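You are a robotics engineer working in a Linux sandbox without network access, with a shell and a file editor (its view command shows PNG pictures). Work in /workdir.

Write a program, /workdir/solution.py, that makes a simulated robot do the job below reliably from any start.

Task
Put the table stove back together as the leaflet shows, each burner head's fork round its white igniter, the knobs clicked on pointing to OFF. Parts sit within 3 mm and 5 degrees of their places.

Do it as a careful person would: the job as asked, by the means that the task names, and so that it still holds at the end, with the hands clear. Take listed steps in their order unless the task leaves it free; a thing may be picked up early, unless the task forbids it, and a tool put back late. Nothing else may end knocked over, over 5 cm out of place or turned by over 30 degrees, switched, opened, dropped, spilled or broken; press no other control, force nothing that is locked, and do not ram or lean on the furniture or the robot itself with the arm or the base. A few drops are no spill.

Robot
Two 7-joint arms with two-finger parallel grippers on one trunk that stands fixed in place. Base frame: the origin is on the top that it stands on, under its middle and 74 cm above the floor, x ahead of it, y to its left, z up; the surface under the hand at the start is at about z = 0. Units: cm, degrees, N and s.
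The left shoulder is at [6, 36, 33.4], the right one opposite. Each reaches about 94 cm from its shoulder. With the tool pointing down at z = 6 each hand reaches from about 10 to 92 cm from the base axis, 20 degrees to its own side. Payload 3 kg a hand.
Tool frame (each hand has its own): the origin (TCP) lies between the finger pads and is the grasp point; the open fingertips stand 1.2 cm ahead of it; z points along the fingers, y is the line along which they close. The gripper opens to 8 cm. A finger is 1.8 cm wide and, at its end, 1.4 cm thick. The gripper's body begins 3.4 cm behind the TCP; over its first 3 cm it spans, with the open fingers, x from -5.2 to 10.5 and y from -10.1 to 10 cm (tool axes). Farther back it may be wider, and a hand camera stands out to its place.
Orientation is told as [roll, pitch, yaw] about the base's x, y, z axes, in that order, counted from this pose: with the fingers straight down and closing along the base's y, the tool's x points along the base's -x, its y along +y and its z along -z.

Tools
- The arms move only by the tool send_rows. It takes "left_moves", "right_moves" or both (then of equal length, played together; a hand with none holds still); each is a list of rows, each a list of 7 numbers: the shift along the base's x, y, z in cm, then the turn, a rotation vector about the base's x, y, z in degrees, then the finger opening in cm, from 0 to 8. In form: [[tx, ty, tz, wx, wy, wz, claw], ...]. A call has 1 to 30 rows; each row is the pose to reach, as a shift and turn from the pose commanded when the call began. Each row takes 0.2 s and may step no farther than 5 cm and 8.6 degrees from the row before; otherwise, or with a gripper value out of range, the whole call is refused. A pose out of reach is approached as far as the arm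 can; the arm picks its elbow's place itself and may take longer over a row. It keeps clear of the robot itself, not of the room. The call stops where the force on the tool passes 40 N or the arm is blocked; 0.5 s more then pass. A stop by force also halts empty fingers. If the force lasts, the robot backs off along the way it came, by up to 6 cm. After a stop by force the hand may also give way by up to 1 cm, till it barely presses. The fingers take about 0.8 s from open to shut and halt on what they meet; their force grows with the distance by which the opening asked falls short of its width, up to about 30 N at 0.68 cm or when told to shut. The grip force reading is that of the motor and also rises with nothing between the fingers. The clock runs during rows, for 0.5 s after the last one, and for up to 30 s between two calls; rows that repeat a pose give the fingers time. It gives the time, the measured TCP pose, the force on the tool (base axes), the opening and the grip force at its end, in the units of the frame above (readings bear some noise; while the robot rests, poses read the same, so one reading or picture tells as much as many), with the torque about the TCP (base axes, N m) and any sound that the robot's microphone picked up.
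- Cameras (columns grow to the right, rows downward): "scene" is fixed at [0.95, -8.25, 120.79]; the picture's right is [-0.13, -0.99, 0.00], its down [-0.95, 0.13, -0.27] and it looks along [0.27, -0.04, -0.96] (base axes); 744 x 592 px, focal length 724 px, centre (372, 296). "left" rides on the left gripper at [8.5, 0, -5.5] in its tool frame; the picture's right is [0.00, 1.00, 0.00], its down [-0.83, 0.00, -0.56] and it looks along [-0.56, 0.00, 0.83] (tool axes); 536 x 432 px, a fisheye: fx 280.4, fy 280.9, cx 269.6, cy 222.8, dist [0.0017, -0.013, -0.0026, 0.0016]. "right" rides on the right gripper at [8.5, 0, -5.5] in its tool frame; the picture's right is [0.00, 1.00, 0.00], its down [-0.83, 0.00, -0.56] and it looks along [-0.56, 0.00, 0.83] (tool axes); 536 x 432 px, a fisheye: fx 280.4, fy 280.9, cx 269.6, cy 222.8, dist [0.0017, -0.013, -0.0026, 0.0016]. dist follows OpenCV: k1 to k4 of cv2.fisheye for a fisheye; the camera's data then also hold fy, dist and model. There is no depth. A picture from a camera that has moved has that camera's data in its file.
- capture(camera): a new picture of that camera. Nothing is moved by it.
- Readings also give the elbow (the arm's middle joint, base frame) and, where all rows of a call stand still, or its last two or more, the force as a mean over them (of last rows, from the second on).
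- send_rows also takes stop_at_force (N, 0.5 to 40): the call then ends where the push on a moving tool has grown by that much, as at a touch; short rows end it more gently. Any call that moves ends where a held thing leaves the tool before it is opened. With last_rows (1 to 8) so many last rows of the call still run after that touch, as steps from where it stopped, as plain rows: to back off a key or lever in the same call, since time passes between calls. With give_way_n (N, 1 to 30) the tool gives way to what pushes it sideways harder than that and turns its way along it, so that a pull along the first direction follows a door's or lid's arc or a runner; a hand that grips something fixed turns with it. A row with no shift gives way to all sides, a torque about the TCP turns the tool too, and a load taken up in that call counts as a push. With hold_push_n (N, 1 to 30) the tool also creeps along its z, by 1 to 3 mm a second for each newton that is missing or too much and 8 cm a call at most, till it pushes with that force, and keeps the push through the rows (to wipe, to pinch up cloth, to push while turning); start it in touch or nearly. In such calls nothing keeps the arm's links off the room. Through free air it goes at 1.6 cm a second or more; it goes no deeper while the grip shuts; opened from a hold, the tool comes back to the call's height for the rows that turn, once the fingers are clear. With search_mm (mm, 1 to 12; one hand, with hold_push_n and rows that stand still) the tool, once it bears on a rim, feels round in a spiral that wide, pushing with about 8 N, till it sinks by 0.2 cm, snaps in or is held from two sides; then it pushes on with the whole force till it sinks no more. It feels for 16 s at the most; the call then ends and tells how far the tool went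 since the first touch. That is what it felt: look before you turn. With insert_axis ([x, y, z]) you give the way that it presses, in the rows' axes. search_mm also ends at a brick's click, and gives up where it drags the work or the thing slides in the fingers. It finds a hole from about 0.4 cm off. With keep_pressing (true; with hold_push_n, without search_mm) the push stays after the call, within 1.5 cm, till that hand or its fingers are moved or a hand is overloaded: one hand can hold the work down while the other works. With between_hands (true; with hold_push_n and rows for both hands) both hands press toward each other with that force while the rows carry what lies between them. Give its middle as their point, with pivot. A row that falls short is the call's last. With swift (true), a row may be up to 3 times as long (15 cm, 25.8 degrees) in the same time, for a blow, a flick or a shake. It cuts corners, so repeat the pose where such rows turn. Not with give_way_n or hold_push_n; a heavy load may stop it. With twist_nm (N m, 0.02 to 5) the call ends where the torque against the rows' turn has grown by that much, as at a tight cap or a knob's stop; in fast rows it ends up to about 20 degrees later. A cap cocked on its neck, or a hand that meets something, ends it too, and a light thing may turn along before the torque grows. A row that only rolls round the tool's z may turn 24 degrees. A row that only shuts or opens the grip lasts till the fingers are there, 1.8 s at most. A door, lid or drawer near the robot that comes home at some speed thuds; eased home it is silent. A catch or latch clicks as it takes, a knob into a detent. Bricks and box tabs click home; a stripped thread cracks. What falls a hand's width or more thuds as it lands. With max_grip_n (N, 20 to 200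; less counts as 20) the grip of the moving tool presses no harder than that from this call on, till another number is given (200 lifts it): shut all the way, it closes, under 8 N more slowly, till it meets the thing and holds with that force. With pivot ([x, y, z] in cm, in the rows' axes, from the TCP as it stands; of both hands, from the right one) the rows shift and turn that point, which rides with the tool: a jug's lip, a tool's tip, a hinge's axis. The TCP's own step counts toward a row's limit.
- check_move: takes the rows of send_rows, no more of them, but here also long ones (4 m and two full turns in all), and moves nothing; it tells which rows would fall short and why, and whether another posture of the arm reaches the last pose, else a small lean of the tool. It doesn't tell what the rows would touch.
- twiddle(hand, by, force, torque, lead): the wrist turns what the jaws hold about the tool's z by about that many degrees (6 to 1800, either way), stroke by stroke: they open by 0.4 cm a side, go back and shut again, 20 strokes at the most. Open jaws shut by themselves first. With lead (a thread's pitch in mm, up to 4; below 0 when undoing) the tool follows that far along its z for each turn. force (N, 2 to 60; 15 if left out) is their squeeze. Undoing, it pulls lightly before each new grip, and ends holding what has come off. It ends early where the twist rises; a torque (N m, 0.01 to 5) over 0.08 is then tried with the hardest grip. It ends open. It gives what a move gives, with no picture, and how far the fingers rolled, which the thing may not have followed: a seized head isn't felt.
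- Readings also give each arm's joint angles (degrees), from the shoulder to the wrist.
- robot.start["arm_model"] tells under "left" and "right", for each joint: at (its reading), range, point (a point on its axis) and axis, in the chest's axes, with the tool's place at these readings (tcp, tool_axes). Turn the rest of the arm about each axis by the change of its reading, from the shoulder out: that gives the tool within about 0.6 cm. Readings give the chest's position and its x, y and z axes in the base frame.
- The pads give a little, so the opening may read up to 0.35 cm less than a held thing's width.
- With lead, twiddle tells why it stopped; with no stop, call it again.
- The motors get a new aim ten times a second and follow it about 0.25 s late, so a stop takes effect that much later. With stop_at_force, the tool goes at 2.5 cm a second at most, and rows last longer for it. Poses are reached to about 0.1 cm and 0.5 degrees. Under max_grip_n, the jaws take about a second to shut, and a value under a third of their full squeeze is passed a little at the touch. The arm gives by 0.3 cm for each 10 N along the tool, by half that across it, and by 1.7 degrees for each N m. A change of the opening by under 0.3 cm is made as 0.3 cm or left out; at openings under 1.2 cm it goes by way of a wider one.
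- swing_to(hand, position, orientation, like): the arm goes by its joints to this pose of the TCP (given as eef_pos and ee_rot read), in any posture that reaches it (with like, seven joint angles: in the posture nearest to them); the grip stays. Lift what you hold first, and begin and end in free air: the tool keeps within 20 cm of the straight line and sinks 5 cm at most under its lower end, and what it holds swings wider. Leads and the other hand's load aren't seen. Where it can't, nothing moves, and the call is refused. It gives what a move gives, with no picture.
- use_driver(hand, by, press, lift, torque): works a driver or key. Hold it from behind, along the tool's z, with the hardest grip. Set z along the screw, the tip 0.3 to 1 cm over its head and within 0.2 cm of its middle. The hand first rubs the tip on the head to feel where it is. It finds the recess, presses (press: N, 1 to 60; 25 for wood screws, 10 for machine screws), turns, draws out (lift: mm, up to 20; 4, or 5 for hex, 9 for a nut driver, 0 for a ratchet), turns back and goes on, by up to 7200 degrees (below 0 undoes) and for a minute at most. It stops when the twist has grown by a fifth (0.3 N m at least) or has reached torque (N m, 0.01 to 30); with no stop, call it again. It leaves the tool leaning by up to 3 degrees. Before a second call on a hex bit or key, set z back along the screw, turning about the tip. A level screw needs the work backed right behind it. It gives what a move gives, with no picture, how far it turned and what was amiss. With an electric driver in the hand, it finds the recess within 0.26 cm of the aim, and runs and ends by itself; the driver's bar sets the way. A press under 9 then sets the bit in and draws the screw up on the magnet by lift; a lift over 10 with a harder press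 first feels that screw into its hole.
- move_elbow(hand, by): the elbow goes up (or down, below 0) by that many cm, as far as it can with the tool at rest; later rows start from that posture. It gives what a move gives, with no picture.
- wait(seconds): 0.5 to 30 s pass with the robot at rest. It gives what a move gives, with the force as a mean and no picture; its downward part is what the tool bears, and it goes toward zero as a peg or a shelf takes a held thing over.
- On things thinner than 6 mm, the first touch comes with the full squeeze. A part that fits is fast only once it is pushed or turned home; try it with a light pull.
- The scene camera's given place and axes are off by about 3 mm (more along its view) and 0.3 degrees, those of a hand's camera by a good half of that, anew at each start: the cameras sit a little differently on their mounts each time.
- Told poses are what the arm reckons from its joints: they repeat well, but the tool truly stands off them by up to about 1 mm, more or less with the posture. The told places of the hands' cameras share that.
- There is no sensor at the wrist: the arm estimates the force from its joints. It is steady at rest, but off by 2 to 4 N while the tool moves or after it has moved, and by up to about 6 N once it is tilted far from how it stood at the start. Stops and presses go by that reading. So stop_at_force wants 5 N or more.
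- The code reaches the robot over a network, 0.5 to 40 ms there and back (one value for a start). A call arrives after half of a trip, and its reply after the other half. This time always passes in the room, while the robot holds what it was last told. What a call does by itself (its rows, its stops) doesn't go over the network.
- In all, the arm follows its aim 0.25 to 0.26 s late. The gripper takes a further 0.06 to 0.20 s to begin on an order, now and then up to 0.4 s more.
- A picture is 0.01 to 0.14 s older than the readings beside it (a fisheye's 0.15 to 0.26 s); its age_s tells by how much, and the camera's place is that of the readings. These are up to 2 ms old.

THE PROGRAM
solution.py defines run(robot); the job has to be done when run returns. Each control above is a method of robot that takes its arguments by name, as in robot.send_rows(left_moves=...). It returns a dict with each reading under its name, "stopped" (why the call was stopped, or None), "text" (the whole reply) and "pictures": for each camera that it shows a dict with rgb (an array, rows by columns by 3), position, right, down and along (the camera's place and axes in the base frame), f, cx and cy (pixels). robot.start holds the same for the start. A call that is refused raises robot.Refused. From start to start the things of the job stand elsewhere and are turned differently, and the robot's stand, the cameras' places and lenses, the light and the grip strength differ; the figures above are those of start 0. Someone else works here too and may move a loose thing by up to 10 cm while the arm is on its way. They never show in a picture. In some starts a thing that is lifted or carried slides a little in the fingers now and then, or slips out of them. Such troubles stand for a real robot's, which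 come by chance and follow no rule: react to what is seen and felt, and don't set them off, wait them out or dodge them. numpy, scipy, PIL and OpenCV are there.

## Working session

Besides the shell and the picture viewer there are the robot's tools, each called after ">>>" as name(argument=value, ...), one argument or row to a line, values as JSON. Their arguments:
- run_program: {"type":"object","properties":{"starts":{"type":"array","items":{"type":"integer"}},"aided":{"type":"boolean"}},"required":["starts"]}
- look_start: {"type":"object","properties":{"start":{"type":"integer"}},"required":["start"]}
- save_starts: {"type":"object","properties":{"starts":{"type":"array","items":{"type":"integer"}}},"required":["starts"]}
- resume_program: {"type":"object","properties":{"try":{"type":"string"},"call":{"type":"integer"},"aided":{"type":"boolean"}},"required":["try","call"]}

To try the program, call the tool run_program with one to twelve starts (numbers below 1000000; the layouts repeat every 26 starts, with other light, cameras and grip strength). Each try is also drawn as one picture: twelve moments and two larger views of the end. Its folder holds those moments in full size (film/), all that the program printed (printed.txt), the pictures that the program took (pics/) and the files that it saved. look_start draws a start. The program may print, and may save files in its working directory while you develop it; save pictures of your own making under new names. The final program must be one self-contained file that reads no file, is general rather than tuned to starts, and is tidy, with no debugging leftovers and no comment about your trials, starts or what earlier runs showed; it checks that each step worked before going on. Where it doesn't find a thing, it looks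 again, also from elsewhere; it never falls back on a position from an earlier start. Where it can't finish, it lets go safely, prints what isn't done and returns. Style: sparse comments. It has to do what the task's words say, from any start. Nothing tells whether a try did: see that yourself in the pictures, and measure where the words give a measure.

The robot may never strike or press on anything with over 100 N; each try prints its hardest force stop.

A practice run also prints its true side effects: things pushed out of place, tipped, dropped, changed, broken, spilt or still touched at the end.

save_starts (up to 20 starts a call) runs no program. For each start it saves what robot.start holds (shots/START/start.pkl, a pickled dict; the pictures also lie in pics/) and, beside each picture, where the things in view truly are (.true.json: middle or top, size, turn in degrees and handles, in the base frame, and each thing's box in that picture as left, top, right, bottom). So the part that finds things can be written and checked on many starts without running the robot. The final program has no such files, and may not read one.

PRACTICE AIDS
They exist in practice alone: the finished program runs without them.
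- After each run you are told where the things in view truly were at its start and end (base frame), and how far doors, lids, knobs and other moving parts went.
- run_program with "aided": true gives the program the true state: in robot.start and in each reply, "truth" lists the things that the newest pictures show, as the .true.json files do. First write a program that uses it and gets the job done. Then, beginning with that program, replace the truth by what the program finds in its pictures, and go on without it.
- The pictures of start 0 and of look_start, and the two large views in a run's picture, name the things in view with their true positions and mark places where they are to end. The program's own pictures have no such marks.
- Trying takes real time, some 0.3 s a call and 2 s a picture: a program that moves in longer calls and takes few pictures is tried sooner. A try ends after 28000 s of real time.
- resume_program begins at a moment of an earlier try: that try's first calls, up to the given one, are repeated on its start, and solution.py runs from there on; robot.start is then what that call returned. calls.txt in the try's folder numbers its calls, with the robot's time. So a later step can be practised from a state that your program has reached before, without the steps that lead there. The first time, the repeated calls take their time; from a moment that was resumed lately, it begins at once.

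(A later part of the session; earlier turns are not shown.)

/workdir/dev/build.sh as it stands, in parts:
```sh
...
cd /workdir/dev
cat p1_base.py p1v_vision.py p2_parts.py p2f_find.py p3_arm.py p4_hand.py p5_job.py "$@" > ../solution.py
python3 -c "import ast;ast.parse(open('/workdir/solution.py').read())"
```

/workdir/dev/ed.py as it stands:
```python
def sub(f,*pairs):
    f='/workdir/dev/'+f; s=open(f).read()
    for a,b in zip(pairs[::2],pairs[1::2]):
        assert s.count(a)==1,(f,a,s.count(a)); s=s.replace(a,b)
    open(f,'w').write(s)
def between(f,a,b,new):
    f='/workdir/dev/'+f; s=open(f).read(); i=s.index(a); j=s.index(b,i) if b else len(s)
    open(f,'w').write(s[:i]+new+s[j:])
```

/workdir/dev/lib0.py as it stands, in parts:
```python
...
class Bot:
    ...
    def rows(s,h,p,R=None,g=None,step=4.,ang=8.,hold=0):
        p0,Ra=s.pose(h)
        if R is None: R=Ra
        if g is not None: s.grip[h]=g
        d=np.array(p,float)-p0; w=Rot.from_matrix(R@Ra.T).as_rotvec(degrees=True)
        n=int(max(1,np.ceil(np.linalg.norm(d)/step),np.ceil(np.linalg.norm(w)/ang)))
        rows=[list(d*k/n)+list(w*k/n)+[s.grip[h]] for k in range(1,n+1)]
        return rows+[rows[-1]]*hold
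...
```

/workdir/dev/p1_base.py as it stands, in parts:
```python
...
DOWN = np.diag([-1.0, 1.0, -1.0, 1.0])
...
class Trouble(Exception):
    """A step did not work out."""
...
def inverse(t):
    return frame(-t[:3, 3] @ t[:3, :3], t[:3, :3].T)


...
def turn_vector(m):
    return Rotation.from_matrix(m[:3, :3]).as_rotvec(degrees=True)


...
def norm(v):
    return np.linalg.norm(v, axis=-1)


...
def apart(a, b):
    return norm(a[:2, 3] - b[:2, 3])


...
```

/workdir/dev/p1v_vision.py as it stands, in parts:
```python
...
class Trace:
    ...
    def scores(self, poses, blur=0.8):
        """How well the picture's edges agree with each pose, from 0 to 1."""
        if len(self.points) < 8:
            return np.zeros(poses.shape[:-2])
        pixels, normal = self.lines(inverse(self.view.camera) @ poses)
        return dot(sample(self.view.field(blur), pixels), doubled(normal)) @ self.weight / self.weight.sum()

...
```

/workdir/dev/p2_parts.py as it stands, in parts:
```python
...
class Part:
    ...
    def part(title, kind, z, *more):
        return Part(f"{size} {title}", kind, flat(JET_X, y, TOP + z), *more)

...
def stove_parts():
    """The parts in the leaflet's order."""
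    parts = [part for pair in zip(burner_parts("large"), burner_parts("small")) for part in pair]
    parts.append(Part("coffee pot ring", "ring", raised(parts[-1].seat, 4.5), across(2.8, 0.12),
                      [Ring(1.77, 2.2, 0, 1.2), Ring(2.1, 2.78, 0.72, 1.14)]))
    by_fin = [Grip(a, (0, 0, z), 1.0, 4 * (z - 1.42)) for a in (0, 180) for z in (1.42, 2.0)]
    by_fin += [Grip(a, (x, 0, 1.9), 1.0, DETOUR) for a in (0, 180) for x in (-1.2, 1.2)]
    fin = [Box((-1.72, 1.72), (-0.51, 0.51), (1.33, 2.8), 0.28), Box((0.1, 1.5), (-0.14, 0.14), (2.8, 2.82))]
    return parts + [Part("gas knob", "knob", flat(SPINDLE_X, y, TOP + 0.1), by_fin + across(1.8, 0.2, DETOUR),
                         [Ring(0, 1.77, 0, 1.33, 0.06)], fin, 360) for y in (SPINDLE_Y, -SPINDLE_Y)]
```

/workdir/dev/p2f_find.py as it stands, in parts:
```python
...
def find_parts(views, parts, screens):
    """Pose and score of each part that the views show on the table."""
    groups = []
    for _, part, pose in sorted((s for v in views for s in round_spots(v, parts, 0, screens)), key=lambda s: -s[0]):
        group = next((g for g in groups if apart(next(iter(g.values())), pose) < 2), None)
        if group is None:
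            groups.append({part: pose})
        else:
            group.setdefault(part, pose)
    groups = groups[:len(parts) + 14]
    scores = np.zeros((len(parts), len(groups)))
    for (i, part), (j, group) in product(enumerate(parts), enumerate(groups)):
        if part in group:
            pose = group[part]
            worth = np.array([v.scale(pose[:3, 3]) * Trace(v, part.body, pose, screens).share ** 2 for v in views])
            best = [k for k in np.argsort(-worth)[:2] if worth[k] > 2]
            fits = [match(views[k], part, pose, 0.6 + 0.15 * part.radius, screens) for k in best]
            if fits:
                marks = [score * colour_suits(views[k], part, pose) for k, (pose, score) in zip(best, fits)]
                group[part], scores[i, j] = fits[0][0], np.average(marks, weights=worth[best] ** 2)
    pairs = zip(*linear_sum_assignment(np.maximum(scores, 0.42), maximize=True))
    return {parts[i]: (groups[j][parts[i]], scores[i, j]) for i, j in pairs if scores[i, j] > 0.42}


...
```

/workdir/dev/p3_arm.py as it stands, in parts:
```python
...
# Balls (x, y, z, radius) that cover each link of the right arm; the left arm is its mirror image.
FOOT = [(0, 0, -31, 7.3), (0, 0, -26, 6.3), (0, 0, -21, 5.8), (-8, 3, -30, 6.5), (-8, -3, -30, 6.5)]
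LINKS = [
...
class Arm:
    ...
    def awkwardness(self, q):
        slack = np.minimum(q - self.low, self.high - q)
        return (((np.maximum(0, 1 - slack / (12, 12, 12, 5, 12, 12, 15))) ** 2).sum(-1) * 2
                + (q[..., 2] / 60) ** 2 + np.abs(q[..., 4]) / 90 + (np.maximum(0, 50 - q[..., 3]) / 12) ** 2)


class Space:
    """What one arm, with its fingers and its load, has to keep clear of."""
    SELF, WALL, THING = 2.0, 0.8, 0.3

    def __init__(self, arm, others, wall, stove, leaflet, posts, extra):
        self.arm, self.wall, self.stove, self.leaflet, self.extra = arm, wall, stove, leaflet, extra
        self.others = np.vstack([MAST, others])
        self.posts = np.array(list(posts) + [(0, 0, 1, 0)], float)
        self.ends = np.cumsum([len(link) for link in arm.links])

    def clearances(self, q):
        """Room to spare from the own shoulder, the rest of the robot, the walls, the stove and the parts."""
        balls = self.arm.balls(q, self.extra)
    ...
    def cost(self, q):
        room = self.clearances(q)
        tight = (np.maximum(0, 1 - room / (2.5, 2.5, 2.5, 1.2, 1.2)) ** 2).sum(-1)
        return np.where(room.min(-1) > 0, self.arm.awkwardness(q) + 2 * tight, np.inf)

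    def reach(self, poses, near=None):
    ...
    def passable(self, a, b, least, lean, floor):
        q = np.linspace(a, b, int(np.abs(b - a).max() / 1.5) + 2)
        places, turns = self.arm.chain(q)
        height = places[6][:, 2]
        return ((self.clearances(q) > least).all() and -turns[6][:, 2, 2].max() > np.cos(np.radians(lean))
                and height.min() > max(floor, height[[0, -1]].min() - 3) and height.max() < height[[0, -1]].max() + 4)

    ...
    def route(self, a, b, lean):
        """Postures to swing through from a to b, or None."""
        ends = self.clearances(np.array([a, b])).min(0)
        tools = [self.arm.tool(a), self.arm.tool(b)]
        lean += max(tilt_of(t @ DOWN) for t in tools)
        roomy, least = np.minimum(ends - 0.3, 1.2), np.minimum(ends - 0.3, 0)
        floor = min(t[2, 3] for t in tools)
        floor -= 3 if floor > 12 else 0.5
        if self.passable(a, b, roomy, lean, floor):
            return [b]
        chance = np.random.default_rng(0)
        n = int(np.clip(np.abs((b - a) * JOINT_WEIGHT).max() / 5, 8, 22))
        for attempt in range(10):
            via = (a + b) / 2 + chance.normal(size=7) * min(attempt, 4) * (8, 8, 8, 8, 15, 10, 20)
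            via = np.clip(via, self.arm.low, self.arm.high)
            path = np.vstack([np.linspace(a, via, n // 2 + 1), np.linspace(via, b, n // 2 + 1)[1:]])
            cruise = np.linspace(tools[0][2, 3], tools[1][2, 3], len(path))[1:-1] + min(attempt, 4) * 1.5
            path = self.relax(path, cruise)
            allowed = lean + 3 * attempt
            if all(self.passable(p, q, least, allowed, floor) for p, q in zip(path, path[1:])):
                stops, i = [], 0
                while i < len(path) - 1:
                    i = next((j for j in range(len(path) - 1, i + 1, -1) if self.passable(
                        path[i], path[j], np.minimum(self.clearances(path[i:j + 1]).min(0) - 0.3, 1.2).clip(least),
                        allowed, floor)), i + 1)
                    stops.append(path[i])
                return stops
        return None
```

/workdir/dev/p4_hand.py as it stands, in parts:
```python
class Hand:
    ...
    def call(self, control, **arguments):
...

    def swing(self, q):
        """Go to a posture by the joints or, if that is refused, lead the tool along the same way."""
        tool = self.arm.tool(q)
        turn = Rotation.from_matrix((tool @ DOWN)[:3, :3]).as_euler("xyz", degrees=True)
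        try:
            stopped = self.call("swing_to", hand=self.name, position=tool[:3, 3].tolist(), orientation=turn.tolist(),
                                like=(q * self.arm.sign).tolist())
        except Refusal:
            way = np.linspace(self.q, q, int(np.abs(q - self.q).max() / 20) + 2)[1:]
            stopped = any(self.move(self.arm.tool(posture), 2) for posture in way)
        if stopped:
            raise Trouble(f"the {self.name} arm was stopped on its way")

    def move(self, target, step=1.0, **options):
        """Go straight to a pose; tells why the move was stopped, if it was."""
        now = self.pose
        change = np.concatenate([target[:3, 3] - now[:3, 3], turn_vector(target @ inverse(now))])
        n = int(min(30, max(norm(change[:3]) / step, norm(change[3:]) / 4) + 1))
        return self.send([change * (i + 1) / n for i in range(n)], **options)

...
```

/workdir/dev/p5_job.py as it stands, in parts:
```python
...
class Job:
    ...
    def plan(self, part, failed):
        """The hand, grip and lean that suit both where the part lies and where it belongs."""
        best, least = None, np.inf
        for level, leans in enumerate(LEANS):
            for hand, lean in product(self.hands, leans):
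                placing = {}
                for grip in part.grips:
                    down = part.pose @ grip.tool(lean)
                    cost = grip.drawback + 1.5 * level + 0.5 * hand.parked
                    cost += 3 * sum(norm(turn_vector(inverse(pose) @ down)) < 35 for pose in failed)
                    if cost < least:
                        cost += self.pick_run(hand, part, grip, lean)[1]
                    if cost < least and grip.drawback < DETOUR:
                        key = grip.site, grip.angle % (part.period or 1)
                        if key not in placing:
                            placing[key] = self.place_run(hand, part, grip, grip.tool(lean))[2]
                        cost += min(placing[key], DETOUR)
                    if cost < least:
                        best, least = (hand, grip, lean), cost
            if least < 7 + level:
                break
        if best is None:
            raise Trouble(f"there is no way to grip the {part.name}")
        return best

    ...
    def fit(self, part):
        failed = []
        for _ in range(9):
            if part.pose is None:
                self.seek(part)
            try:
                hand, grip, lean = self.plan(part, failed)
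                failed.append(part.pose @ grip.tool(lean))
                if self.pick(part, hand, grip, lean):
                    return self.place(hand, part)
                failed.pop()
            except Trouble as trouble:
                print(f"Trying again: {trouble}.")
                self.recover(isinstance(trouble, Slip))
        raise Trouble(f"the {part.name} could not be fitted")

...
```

```bash
cd /workdir/dev && python3 - <<'E'
from ed import *
sub('p3_arm.py',
"(0, 0, -26, 6.3), (0, 0, -21, 5.8),","(0, 0, -26, 6.3), (0, 0, -21.4, 7.7),",
"""        tight = (np.maximum(0, 1 - room / (2.5, 2.5, 2.5, 1.2, 1.2)) ** 2).sum(-1)
        return np.where(room.min(-1) > 0, self.arm.awkwardness(q) + 2 * tight, np.inf)
""","""        tight = np.maximum(0, 1 - room / (2.5, 2.5, 2.5, 1.2, 1.2)) ** 2 @ (14, 14, 2, 2, 2)
        return np.where(room.min(-1) > 0, self.arm.awkwardness(q) + tight, np.inf)
""",
"    SELF, WALL, THING = 2.0, 0.8, 0.3\n","    SELF, WALL, THING = 2.0, 0.8, 0.3\n    ROOMY = (1.7, 1.7, 1.2, 1.2, 1.2)\n",
"np.minimum(ends - 0.3, 1.2), np","np.minimum(ends - 0.3, self.ROOMY), np",
"""                    i = next((j for j in range(len(path) - 1, i + 1, -1) if self.passable(
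                        path[i], path[j], np.minimum(self.clearances(path[i:j + 1]).min(0) - 0.3, 1.2).clip(least),
                        allowed, floor)), i + 1)
""","""                    i = next((j for j in range(len(path) - 1, i + 1, -1) if self.passable(
                        path[i], path[j], (room[i:j + 1].min(0) - 0.3).clip(least, self.ROOMY), allowed, floor)), i + 1)
""",
"                stops, i = [], 0\n","                stops, i, room = [], 0, self.clearances(path)\n")
between('p4_hand.py',"    def swing","    def move",'''    def swing(self, q):
        """Go to a posture by the joints. A swing that is refused is halved, a short one is made by rows."""
        tool = self.arm.tool(q)
        turn = Rotation.from_matrix((tool @ DOWN)[:3, :3]).as_euler("xyz", degrees=True)
        try:
            stopped = self.call("swing_to", hand=self.name, position=tool[:3, 3].tolist(), orientation=turn.tolist(),
                                like=(q * self.arm.sign).tolist())
        except Refusal:
            if np.abs(q - self.q).max() > 25 and halvings:
                for stop in ((self.q + q) / 2, q):
                    self.swing(stop, halvings - 1)
                return
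            stopped = self.move(tool, 2)
        if stopped or norm((self.pose - tool)[:3, 3]) > 1.5:
            raise Trouble(f"the {self.name} arm was stopped on its way")

'''.replace("def swing(self, q)","def swing(self, q, halvings=4)"))
sub('p2_parts.py',"4 * (z - 1.42)) for a in (0, 180) for z in (1.42, 2.0)]","4 * (z - 1.52)) for a in (0, 180) for z in (1.52, 2.0)]")
sub('p5_job.py',
"cost += 3 * sum(norm(turn_vector(inverse(pose) @ down)) < 35 for pose in failed)",
"cost += sum(2 + 3 * (norm(turn_vector(inverse(pose) @ down)) < 35) for by, pose in failed if by is hand)",
"failed.append(part.pose @ grip.tool(lean))","failed.append((hand, part.pose @ grip.tool(lean)))")
sub('p2f_find.py',
"""                group[part], scores[i, j] = fits[0][0], np.average(marks, weights=worth[best] ** 2)
""","""                group[part], scores[i, j] = fits[0][0], np.average(marks, weights=worth[best] ** 2)
                scores[i, j] += 0.3 * (part.pose is not None and apart(part.pose, group[part]) < 1)
""")
E
python3 /tmp/tp.py 3 5 7 11 13 15 | cut -c1-300 & python3 /tmp/tp.py 17 18 19 20 21 24 | cut -c1-300; wait
```

```text
3 23s shead[ 17. -44.] r l22 d2 13/2; lcrown[ 17. -26.] l l12 d0 4/0; scap[ 38. -58.] r l0 d0 7/0; gknob[ 25. -26.] l l12 d2 6/0
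5 32s lhead[17. 50.] l l-12 d0 9/1; shead[ 22. -48.] l l-46 d30 7/0; lcap[36. 46.] l l12 d0 5/0; scap[ 47. -50.] r l12 d0 6/0
7 28s lhead[43. 51.] l l-12 d0 2/0; shead[ 31. -46.] r l-12 d0 8/0; cring[10.  1.] r l-46 d0 3/0
11 32s lpan[22. 42.] r l12 d0 5/1; lhead[13. 19.] r l12 d0 2/0; shead[ 30. -46.] l l22 d0 5/0; gknob[12.  0.] r l-46 d0 6/2
13 25s lhead[27. 41.] r l12 d0 3/0; shead[ 20. -46.] r l12 d0 9/0; gknob[15.  1.] l l-12 d0 6/1
15 19s shead[ 21. -51.] r l-36 d0 21/2; scrown[ 8. 21.] r l12 d0 5/0; lcap[34. 54.] l l0 d0 7/0; scap[ 46. -41.] r l-12 d0 2/0
17 33s lhead[25. 48.] l l0 d0 10/0; cring[12.  7.] r l0 d0 6/0; gknob[12. 16.] r l-12 d0 2/0; gknob[12. -4.] l l22 d30 2/inf
18 50s lhead[43. 49.] l l-12 d0 3/0; shead[ 41. -50.] r l-36 d30 4/0; lcrown[ 13. -19.] l l12 d0 2/0; lcap[19. 47.] l l12 d0 9/0; gknob[9. 1.] l l-46 d30 3/inf
19 36s lhead[25. 38.] r l12 d0 3/0; shead[ 13. -49.] r l-46 d0 7/4; lcap[44. 42.] l l-12 d0 2/0; scap[ 39. -49.] r l0 d0 7/0; cring[  8. -16.] l l-12 d0 4/0
20 44s lpan[22. 41.] r l-12 d0 4/1; lhead[30. 58.] l l0 d0 7/0; shead[ 25. -40.] l l-12 d0 4/1; lcrown[14. -7.] l l-12 d0 3/1; small flame crown [17. 24.] NO WAY; cring[17.  3.] r l0 d0 7/0; gknob[ 6. 11.] r l-36 d0 3/2
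21 27s span[ 38. -51.] r l0 d0 6/1; shead[ 46. -69.] r l12 d2 3/1; gknob[ 33. -40.] r l-6 d2 16/1; gknob[ 18. -41.] l l33 d30 5/inf
24 20s span[ 33. -50.] r l0 d0 7/1; lcrown[ 21. -63.] r l0 d0 7/0; scap[ 36. -63.] r l-12 d0 2/0; gknob[ 23. -36.] l l-12 d2 12/0
```

```bash
cd /workdir/dev && ls -la && cat build.sh && wc -l p*.py dbg.py && cat p1_base.py p1v_vision.py
```

```text
total 176
drwxr-xr-x 2 agent agent  4096 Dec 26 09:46 .
drwxr-xr-x 7 agent agent  4096 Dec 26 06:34 ..
-rw-r--r-- 1 agent agent  5399 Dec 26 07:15 aid.py
-rwxr-xr-x 1 agent agent   205 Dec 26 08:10 build.sh
-rw-r--r-- 1 agent agent  2988 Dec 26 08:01 bundle.pkl
-rw-r--r-- 1 agent agent  3880 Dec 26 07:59 bundle.py
-rw-r--r-- 1 agent agent  2919 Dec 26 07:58 bundle_old.pkl
-rw-r--r-- 1 agent agent  2700 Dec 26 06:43 cam.py
-rw-r--r-- 1 agent agent  4747 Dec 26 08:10 dbg.py
-rw-r--r-- 1 agent agent   346 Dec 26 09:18 ed.py
-rw-r--r-- 1 agent agent   947 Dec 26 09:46 exp.py
-rw-r--r-- 1 agent agent  2180 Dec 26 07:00 fake.py
-rw-r--r-- 1 agent agent  2472 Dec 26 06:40 kin0.py
-rw-r--r-- 1 agent agent   125 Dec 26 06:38 layouts.py
-rw-r--r-- 1 agent agent  2065 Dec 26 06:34 lib0.py
-rw-r--r-- 1 agent agent   279 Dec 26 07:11 logs.py
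-rw-r--r-- 1 agent agent  2205 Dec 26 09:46 model.py
-rw-r--r-- 1 agent agent   636 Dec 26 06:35 mont.py
-rw-r--r-- 1 agent agent  2218 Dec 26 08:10 p1_base.py
-rw-r--r-- 1 agent agent 14393 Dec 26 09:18 p1v_vision.py
-rw-r--r-- 1 agent agent  5319 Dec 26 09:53 p2_parts.py
-rw-r--r-- 1 agent agent  2436 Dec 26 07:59 p2_shapes.py
-rw-r--r-- 1 agent agent  7796 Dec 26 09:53 p2f_find.py
-rw-r--r-- 1 agent agent 13351 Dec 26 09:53 p3_arm.py
-rw-r--r-- 1 agent agent  3133 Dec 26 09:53 p4_hand.py
-rw-r--r-- 1 agent agent 18809 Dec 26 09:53 p5_job.py
-rw-r--r-- 1 agent agent   895 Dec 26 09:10 stats.py
-rw-r--r-- 1 agent agent   482 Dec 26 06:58 surv.py
-rw-r--r-- 1 agent agent   237 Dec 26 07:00 tfake.py
-rw-r--r-- 1 agent agent  2045 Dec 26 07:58 vis.py
#!/bin/bash
cd /workdir/dev
cat p1_base.py p1v_vision.py p2_parts.py p2f_find.py p3_arm.py p4_hand.py p5_job.py "$@" > ../solution.py
python3 -c "import ast;ast.parse(open('/workdir/solution.py').read())"
  104 p1_base.py
  286 p1v_vision.py
   94 p2_parts.py
   31 p2_shapes.py
  147 p2f_find.py
  247 p3_arm.py
   75 p4_hand.py
  403 p5_job.py
   70 dbg.py
 1457 total
"""Put the table stove together in the leaflet's order. Units: cm, degrees, N."""
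from itertools import product

import cv2
import numpy as np
from scipy.optimize import linear_sum_assignment
from scipy.spatial.transform import Rotation

DOWN = np.diag([-1.0, 1.0, -1.0, 1.0])
UP = np.array([0.0, 0.0, 1.0])
TIP = 1.2


class Trouble(Exception):
    """A step did not work out."""


class Refusal(Trouble):
    """The robot would not make a move."""


class Slip(Trouble):
    """The load is no longer in the fingers."""


# ---------------------------------------------------------------- geometry

def about(axis, angle):
    c, s = np.cos(np.radians(angle)), np.sin(np.radians(angle))
    i, j = (axis + 1) % 3, (axis + 2) % 3
    m = np.zeros(np.shape(c) + (3, 3))
    m[..., axis, axis], m[..., i, i], m[..., j, j], m[..., j, i], m[..., i, j] = 1, c, c, s, -s
    return m


def frame(place=(0, 0, 0), turn=None):
    t = np.eye(4)
    t[:3, 3] = place
    if turn is not None:
        t[:3, :3] = turn
    return t


def flat(x, y, z=0.0, yaw=0.0):
    return frame((x, y, z), about(2, yaw))


def hand_pose(x, y, z, yaw=0.0, lean=0.0):
    return frame((x, y, z), about(2, yaw) @ about(1, -lean)) @ DOWN


def raised(t, height):
    return flat(0, 0, height) @ t


def apply(t, points):
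    return np.asarray(points, float) @ t[:3, :3].T + t[:3, 3]


def inverse(t):
    return frame(-t[:3, 3] @ t[:3, :3], t[:3, :3].T)


def nudge(v):
    return frame(v[:3], Rotation.from_rotvec(v[3:6], degrees=True).as_matrix())


def turn_vector(m):
    return Rotation.from_matrix(m[:3, :3]).as_rotvec(degrees=True)


def yaw_of(t):
    return np.degrees(np.arctan2(t[1, 0], t[0, 0]))


def tilt_of(t):
    return np.degrees(np.arccos(min(1.0, t[2, 2])))


def wrap(angle, period=360):
    return (angle + period / 2) % period - period / 2


def norm(v):
    return np.linalg.norm(v, axis=-1)


def unit(v):
    return v / (norm(v)[..., None] + 1e-12)


def dot(a, b):
    return (a * b).sum(-1)


def apart(a, b):
    return norm(a[:2, 3] - b[:2, 3])


def circle(radius, z, count):
    a = np.arange(count) * 2 * np.pi / count
    return np.stack([radius * np.cos(a), radius * np.sin(a), np.full(count, float(z))], 1)


# ---------------------------------------------------------------- shapes and their edges in pictures

def density(sight):
    """Edge points to the centimetre."""
    return np.clip(80 / norm(sight), 2.8, 8)


class Ring:
    """An upright tube. Without wall thickness it is just a bore."""

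    def __init__(self, inner, outer, bottom, top, bevel=0.0, x=0.0, y=0.0):
        self.inner, self.outer, self.bottom, self.top, self.bevel = inner, outer, bottom, top, bevel
        self.middle = np.array([x, y, 0.0])

    def edges(self, eye):
        """Rows of point, the two faces' normals, bevel."""
        rows, dense = [], density(eye - self.middle - self.top * UP)
        for radius, out in ((self.inner, -1), (self.outer, 1)):
            if radius <= (self.inner if out > 0 else 0):
                continue
            radial = circle(1, 0, 10 + int(6.3 * radius * dense))
            for z, up in ((self.top, 1), (self.bottom, -1)):
                rows.append(np.column_stack([self.middle + radius * radial + z * UP, out * radial, 0 * radial + up * UP,
                                             np.full(len(radial), self.bevel * (out > 0 and up > 0))]))
        away = (eye - self.middle) * (1, 1, 0)
        if self.inner < self.outer < norm(away):
            for side in (1, -1):
                turn = side * np.degrees(np.arccos(self.outer / norm(away)))
                at, front, back = (about(2, turn + side * a) @ unit(away) for a in (0, -45, 45))
                for z in np.linspace(self.bottom, self.top - self.bevel, 3 + int((self.top - self.bottom) * dense))[1:-1]:
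                    rows.append([*(self.middle + self.outer * at + z * UP), *front, *back, 0])
        return np.vstack(rows)

    def hides(self, points, rays, margin):
        if self.inner >= self.outer:
            return np.zeros(len(points), bool)
        p, d = (points - self.middle)[:, :2], rays[:, :2]
        ends = (np.array([[self.bottom - margin], [self.top + margin]]) - points[:, 2]) / (rays[:, 2] + 1e-9)
        a, b = np.maximum(ends.min(0), 0), np.minimum(ends.max(0), 1)
        near, first, last = (norm(p + t[:, None] * d) for t in (np.clip(-dot(p, d) / (dot(d, d) + 1e-9), a, b), a, b))
        return (a < b) & (near < self.outer + margin) & (np.maximum(first, last) > self.inner - margin)


class Box:
    def __init__(self, xs, ys, zs, bevel=0.0, yaw=0.0):
        self.bounds, self.bevel, self.turn = np.sort([xs, ys, zs]).T, bevel, about(2, yaw)

    def edges(self, eye):
        rows, dense = [], density(eye - self.turn @ self.bounds.mean(0))
        for i, a, b in product(range(3), (0, 1), (0, 1)):
            j, k = (i + 1) % 3, (i + 2) % 3
            low, high = self.bounds[:, i] + (self.bevel, -self.bevel)
            along = np.linspace(low, high, 2 + min(int((high - low) * dense), 70))[1:-1]
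            row = np.zeros((len(along), 10))
            row[:, i], row[:, j], row[:, k] = along, self.bounds[a, j], self.bounds[b, k]
            row[:, 3 + j], row[:, 6 + k] = 2 * a - 1, 2 * b - 1
            row[:, 9] = self.bevel * (row[:, 5] + row[:, 8] >= 0)
            rows.append(row)
        rows = np.vstack(rows)
        return np.column_stack([(rows[:, :9].reshape(-1, 3, 3) @ self.turn.T).reshape(-1, 9), rows[:, 9]])

    def hides(self, points, rays, margin):
        ends = (self.bounds + [[-margin], [margin]] - (points @ self.turn)[:, None]) / (rays @ self.turn + 1e-9)[:, None]
        return np.maximum(ends.min(1).max(1), 0) < np.minimum(ends.max(1).min(1), 1)


def outline(shape, eye, only=None):
    """Points of a shape's edges as they show from the eye, their directions and how much they count."""
    rows = np.vstack([solid.edges(eye) for solid in only or shape])
    corner, one, two, bevel = rows[:, :3], rows[:, 3:6], rows[:, 6:9], rows[:, 9:]
    along, ray = np.cross(one, two), unit(eye - corner)
    facing = (dot(one, ray) > 0.02).astype(int) + (dot(two, ray) > 0.02)
    grazing = unit(np.cross(along, ray))
    grazing *= np.sign(dot(grazing, one + two))[:, None]
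    normal = np.where(facing[:, None] == 1, grazing, unit((one + two) * (1 + UP * (bevel > 0.3))))
    points = corner + bevel * (normal - one - two)
    weight = np.choose(facing, (0.0, 1.0, 0.4)) * (abs(dot(along, ray)) < 0.97)
    lifted = corner + 0.02 * normal
    for solid in shape:
        weight[solid.hides(lifted, eye - lifted, -0.015)] = 0
    return points, along, weight


def gripper_shape(gap):
    half = gap / 2
    return [Box((-2.6, 2.6), (-10.3, 10.3), (-12, -3.3))] + [
        Box((-x, x), (side * (half + a), side * (half + b)), zs) for side in (1, -1)
        for x, a, b, zs in ((0.88, -0.05, 1.4, (-0.8, 1.2)), (0.75, 0.8, 2, (-1.7, -0.3)), (0.9, 1.3, 2.8, (-3.4, -1.4)))]


def edge_tensor(image):
    gx, gy = (cv2.Sobel(image, -1, *d, scale=1 / 8) for d in ((1, 0), (0, 1)))
    return np.dstack([dot(gx, gx), dot(gx, gy), dot(gy, gy)])


def edge_field(tensor, blur, faint):
    """The edge at each pixel as a vector: twice its normal's angle, and its certainty."""
    xx, xy, yy = np.moveaxis(cv2.GaussianBlur(tensor, (0, 0), blur), -1, 0)
    return np.dstack([xx - yy, 2 * xy]) / (xx + yy + faint ** 2)[..., None]


def doubled(normal):
    return np.stack([normal[..., 0] ** 2 - normal[..., 1] ** 2, 2 * normal[..., 0] * normal[..., 1]], -1)


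def camera_pose(picture):
    axes = np.column_stack([picture[k] for k in ("right", "down", "along")])
    return frame(picture["position"], Rotation.from_matrix(axes).as_matrix())


class View:
    """A picture from a hand's camera."""

    def __init__(self, picture, hand):
        self.hand, self.tool = hand, hand.pose
        self.centre, self.focal = np.array([picture["cx"], picture["cy"]]), np.array([picture["f"], picture["fy"]])
        self.bend = np.append(picture["dist"][::-1], 1)
        self.screens = [(gripper_shape(hand.gap), self.tool)]
        self.image = cv2.GaussianBlur(np.asarray(picture["rgb"], np.float32) / 255, (0, 0), 0.7)
        self.tensor = edge_tensor(self.image)
        self.grain = np.sqrt(np.median(self.tensor[60:280, 100:-100, ::2].sum(-1)))
        self.faint = 1.5 * self.grain + 0.002
        self.fields = {}

    @property
    def camera(self):
        return self.tool @ self.hand.mount

    def pixels(self, seen):
        """Where points, given in the camera's frame, lie in the picture."""
        r = norm(seen[..., :2]) + 1e-9
        angle = np.arctan2(r, seen[..., 2])
        return self.centre + self.focal * seen[..., :2] * (angle * np.polyval(self.bend, angle ** 2) / r)[..., None]

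    def project(self, points):
        return self.pixels(apply(inverse(self.camera), points))

    def inside(self, pixels):
        size = np.array(self.image.shape[1::-1])
        return ((pixels > 4) & (pixels < size - 5)).all(-1) & (norm(pixels - self.centre) < 0.52 * size[0])

    def scale(self, point):
        """Pixels to the centimetre at a point."""
        return self.focal[0] / norm(point - self.camera[:3, 3])

    def sees(self, points, screens=()):
        seen = self.inside(self.project(points))
        for shape, pose in self.screens + list(screens):
            local, eye = apply(inverse(pose), points), apply(inverse(pose), self.camera[:3, 3])
            for solid in shape:
                seen &= ~solid.hides(local, eye - local, 0.08)
        return seen

    def field(self, blur):
        if blur not in self.fields:
            self.fields[blur] = edge_field(self.tensor, blur, self.faint)
        return self.fields[blur]


def sample(image, pixels):
    where = pixels.reshape(-1, pixels.shape[-2], 2).astype(np.float32)
    return cv2.remap(image, where, None, cv2.INTER_LINEAR).reshape(pixels.shape[:-1] + image.shape[2:])


class Trace:
    """The edges of a shape that a view should show, with the shape near the given pose."""

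    def __init__(self, view, shape, pose, screens=(), most=900, only=None):
        points, along, weight = outline(shape, apply(inverse(pose), view.camera[:3, 3]), only)
        whole = weight.sum()
        keep = np.flatnonzero((weight > 0) & view.sees(apply(pose, points), screens))
        self.share = weight[keep].sum() / (whole + 1e-9)
        keep = keep[np.linspace(0, len(keep) - 1, min(most, len(keep))).astype(int)]
        self.view, self.points, self.along, self.weight = view, points[keep], along[keep], weight[keep]

    def lines(self, relative):
        """Pixels and normals of the edges, for poses of the shape in the camera's frame."""
        turn, place = np.swapaxes(relative[..., :3, :3], -1, -2), relative[..., None, :3, 3]
        pixels = self.view.pixels(self.points @ turn + place)
        ahead = unit(self.view.pixels((self.points + 0.01 * self.along) @ turn + place) - pixels)
        return pixels, ahead[..., ::-1] * (1, -1)

    def scores(self, poses, blur=0.8):
        """How well the picture's edges agree with each pose, from 0 to 1."""
        if len(self.points) < 8:
            return np.zeros(poses.shape[:-2])
        pixels, normal = self.lines(inverse(self.view.camera) @ poses)
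        return dot(sample(self.view.field(blur), pixels), doubled(normal)) @ self.weight / self.weight.sum()

    def snap(self, relative, reach):
        """Tie each point to the likeliest edge within reach pixels."""
        pixels, self.normal = self.lines(relative)
        self.found, self.trust = pixels, np.zeros(len(pixels))
        if len(pixels):
            steps = np.arange(-reach - 1, reach + 1.1, 0.5)
            line = pixels[:, None] + steps[:, None] * self.normal[:, None]
            side = (self.normal[:, ::-1] * (1.2, -1.2))[:, None]
            colour = sum(sample(self.view.image, line + k * side) for k in (-1, 0, 1)) / 3
            slope = norm(colour[:, 2:] - colour[:, :-2])
            before, at, after, steps = slope[:, :-2], slope[:, 1:-1], slope[:, 2:], steps[2:-2]
            trust = ((at >= before) & (at > after)) * at ** 2 / (at ** 2 + self.view.faint ** 2)
            best = np.arange(len(at)), (trust * at ** 0.3 * np.exp(-(steps / reach) ** 2)).argmax(1)
            fine = 0.25 * (before - after)[best] / np.minimum((before - 2 * at + after)[best], -1e-9)
            self.found = pixels + (steps[best[1]] + fine.clip(-0.25, 0.25))[:, None] * self.normal
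            self.trust = trust[best] * self.weight

    def misses(self, relative):
        return dot(self.view.pixels(apply(relative, self.points)) - self.found, self.normal)


def adjust(traces, relatives, spread, start, reaches, snap=True):
    """Fit the numbers v, from which relatives(v) makes each trace's pose in its camera's frame, to the edges."""
    spread, v = np.asarray(spread, float), np.array(start, float)
    free = np.flatnonzero(spread)

    def misses(v):
        return np.concatenate([trace.misses(relative) for trace, relative in zip(traces, relatives(v))])

    for reach in reaches:
        for trace, relative in zip(traces, relatives(v)):
            if snap:
                trace.snap(relative, reach)
        trust, miss = np.concatenate([trace.trust for trace in traces]), misses(v)
        slope = np.column_stack([(misses(v + 1e-3 * np.eye(len(v))[i]) - miss) / 1e-3 for i in free])
        step, prior = np.zeros(len(free)), spread[free] ** -2
        for _ in range(6):
            weighted = slope.T * trust / (1 + ((miss + slope @ step) / (0.3 * reach)) ** 2) * 0.3
            step = -np.linalg.solve(weighted @ slope + np.diag(prior), weighted @ miss + prior * v[free])
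        v[free] += step
    return v


def refine(views, shape, pose, spread, screens=(), start=np.zeros(6), reaches=(3, 2, 1.5, 1.5), tail=np.eye(4)):
    """Fit a shape that lies at pose @ tail; spread tells how far the pose may be off. Gives its place and score."""
    traces = [Trace(view, shape, pose @ nudge(start) @ tail, screens) for view in views]
    v = adjust(traces, lambda v: [inverse(view.camera) @ pose @ nudge(v) @ tail for view in views],
               spread, start, reaches)
    pose = pose @ nudge(v) @ tail
    counts = [trace.weight.sum() + 1e-9 for trace in traces]
    return pose, np.average([trace.scores(pose) for trace in traces], weights=counts)


def grid(*axes):
    """All combinations of steps; each axis is (how far either way, step)."""
    steps = [np.arange(-int(far / step), int(far / step) + 1) * step for far, step in axes]
    return np.stack(np.meshgrid(*steps, indexing="ij"), -1).reshape(-1, len(axes))


def nudges(v):
    poses = np.tile(np.eye(4), (len(v), 1, 1))
    poses[:, :3, 3], poses[:, :3, :3] = v[:, :3], Rotation.from_rotvec(v[:, 3:], degrees=True).as_matrix()
    return poses


def search(view, shape, pose, far, screens=()):
    """The shift of a shape, within far, at which its edges show best."""
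    trace = Trace(view, shape, pose, screens, 150)
    v = np.pad(grid(*[(far, 1.2 / view.scale(pose[:3, 3]))] * 2), ((0, 0), (0, 4)))
    return v[(trace.scores(pose @ nudges(v)) - 0.05 * (norm(v) / far) ** 2).argmax()]


def hunt(views, shape, pose, spread, screens=(), tail=np.eye(4)):
    """Like refine, but from the best of many guesses."""
    chance, spread, fits = np.random.default_rng(0), np.array(spread, float), []
    guesses = chance.normal(size=(2500, 6)) * spread * chance.uniform(0, 2, (2500, 1))
    traces = [Trace(view, shape, pose @ tail, screens, 100) for view in views]
    fine = max(view.scale((pose @ tail)[:3, 3]) for view in views) / 20

    def ranked(v, traces, blur):
        scores = sum(trace.scores(pose @ nudges(v) @ tail, blur) for trace in traces) / len(traces)
        return v[np.argsort(0.02 * norm(v / (spread + 1e-9)) - scores)]

    guesses, starts = ranked(guesses, traces, 3 if fine > 0.8 else 2), [np.zeros(6)]
    while len(guesses) and len(starts) < 6:
        starts.append(guesses[0])
        guesses = guesses[norm((guesses - guesses[0]) / (spread + 1e-9)) > 1]
    for v in starts:
        if v.any():
            traces = [Trace(view, shape, pose @ nudge(v) @ tail, screens, 100) for view in views]
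            for blur, part in ((2, 0.3), (2, 0.15), (1.3, 0.08)):
                v = ranked(v + chance.normal(size=(250, 6)) * spread * part * chance.random((250, 1)), traces, blur)[0]
        found, score = refine(views, shape, pose, spread, screens, v, tail=tail)
        fits.append((score - 0.02 * norm(v / (spread + 1e-9)) - 0.04 * v.any(), found, score))
    return max(fits, key=lambda fit: fit[0])[1:]
```

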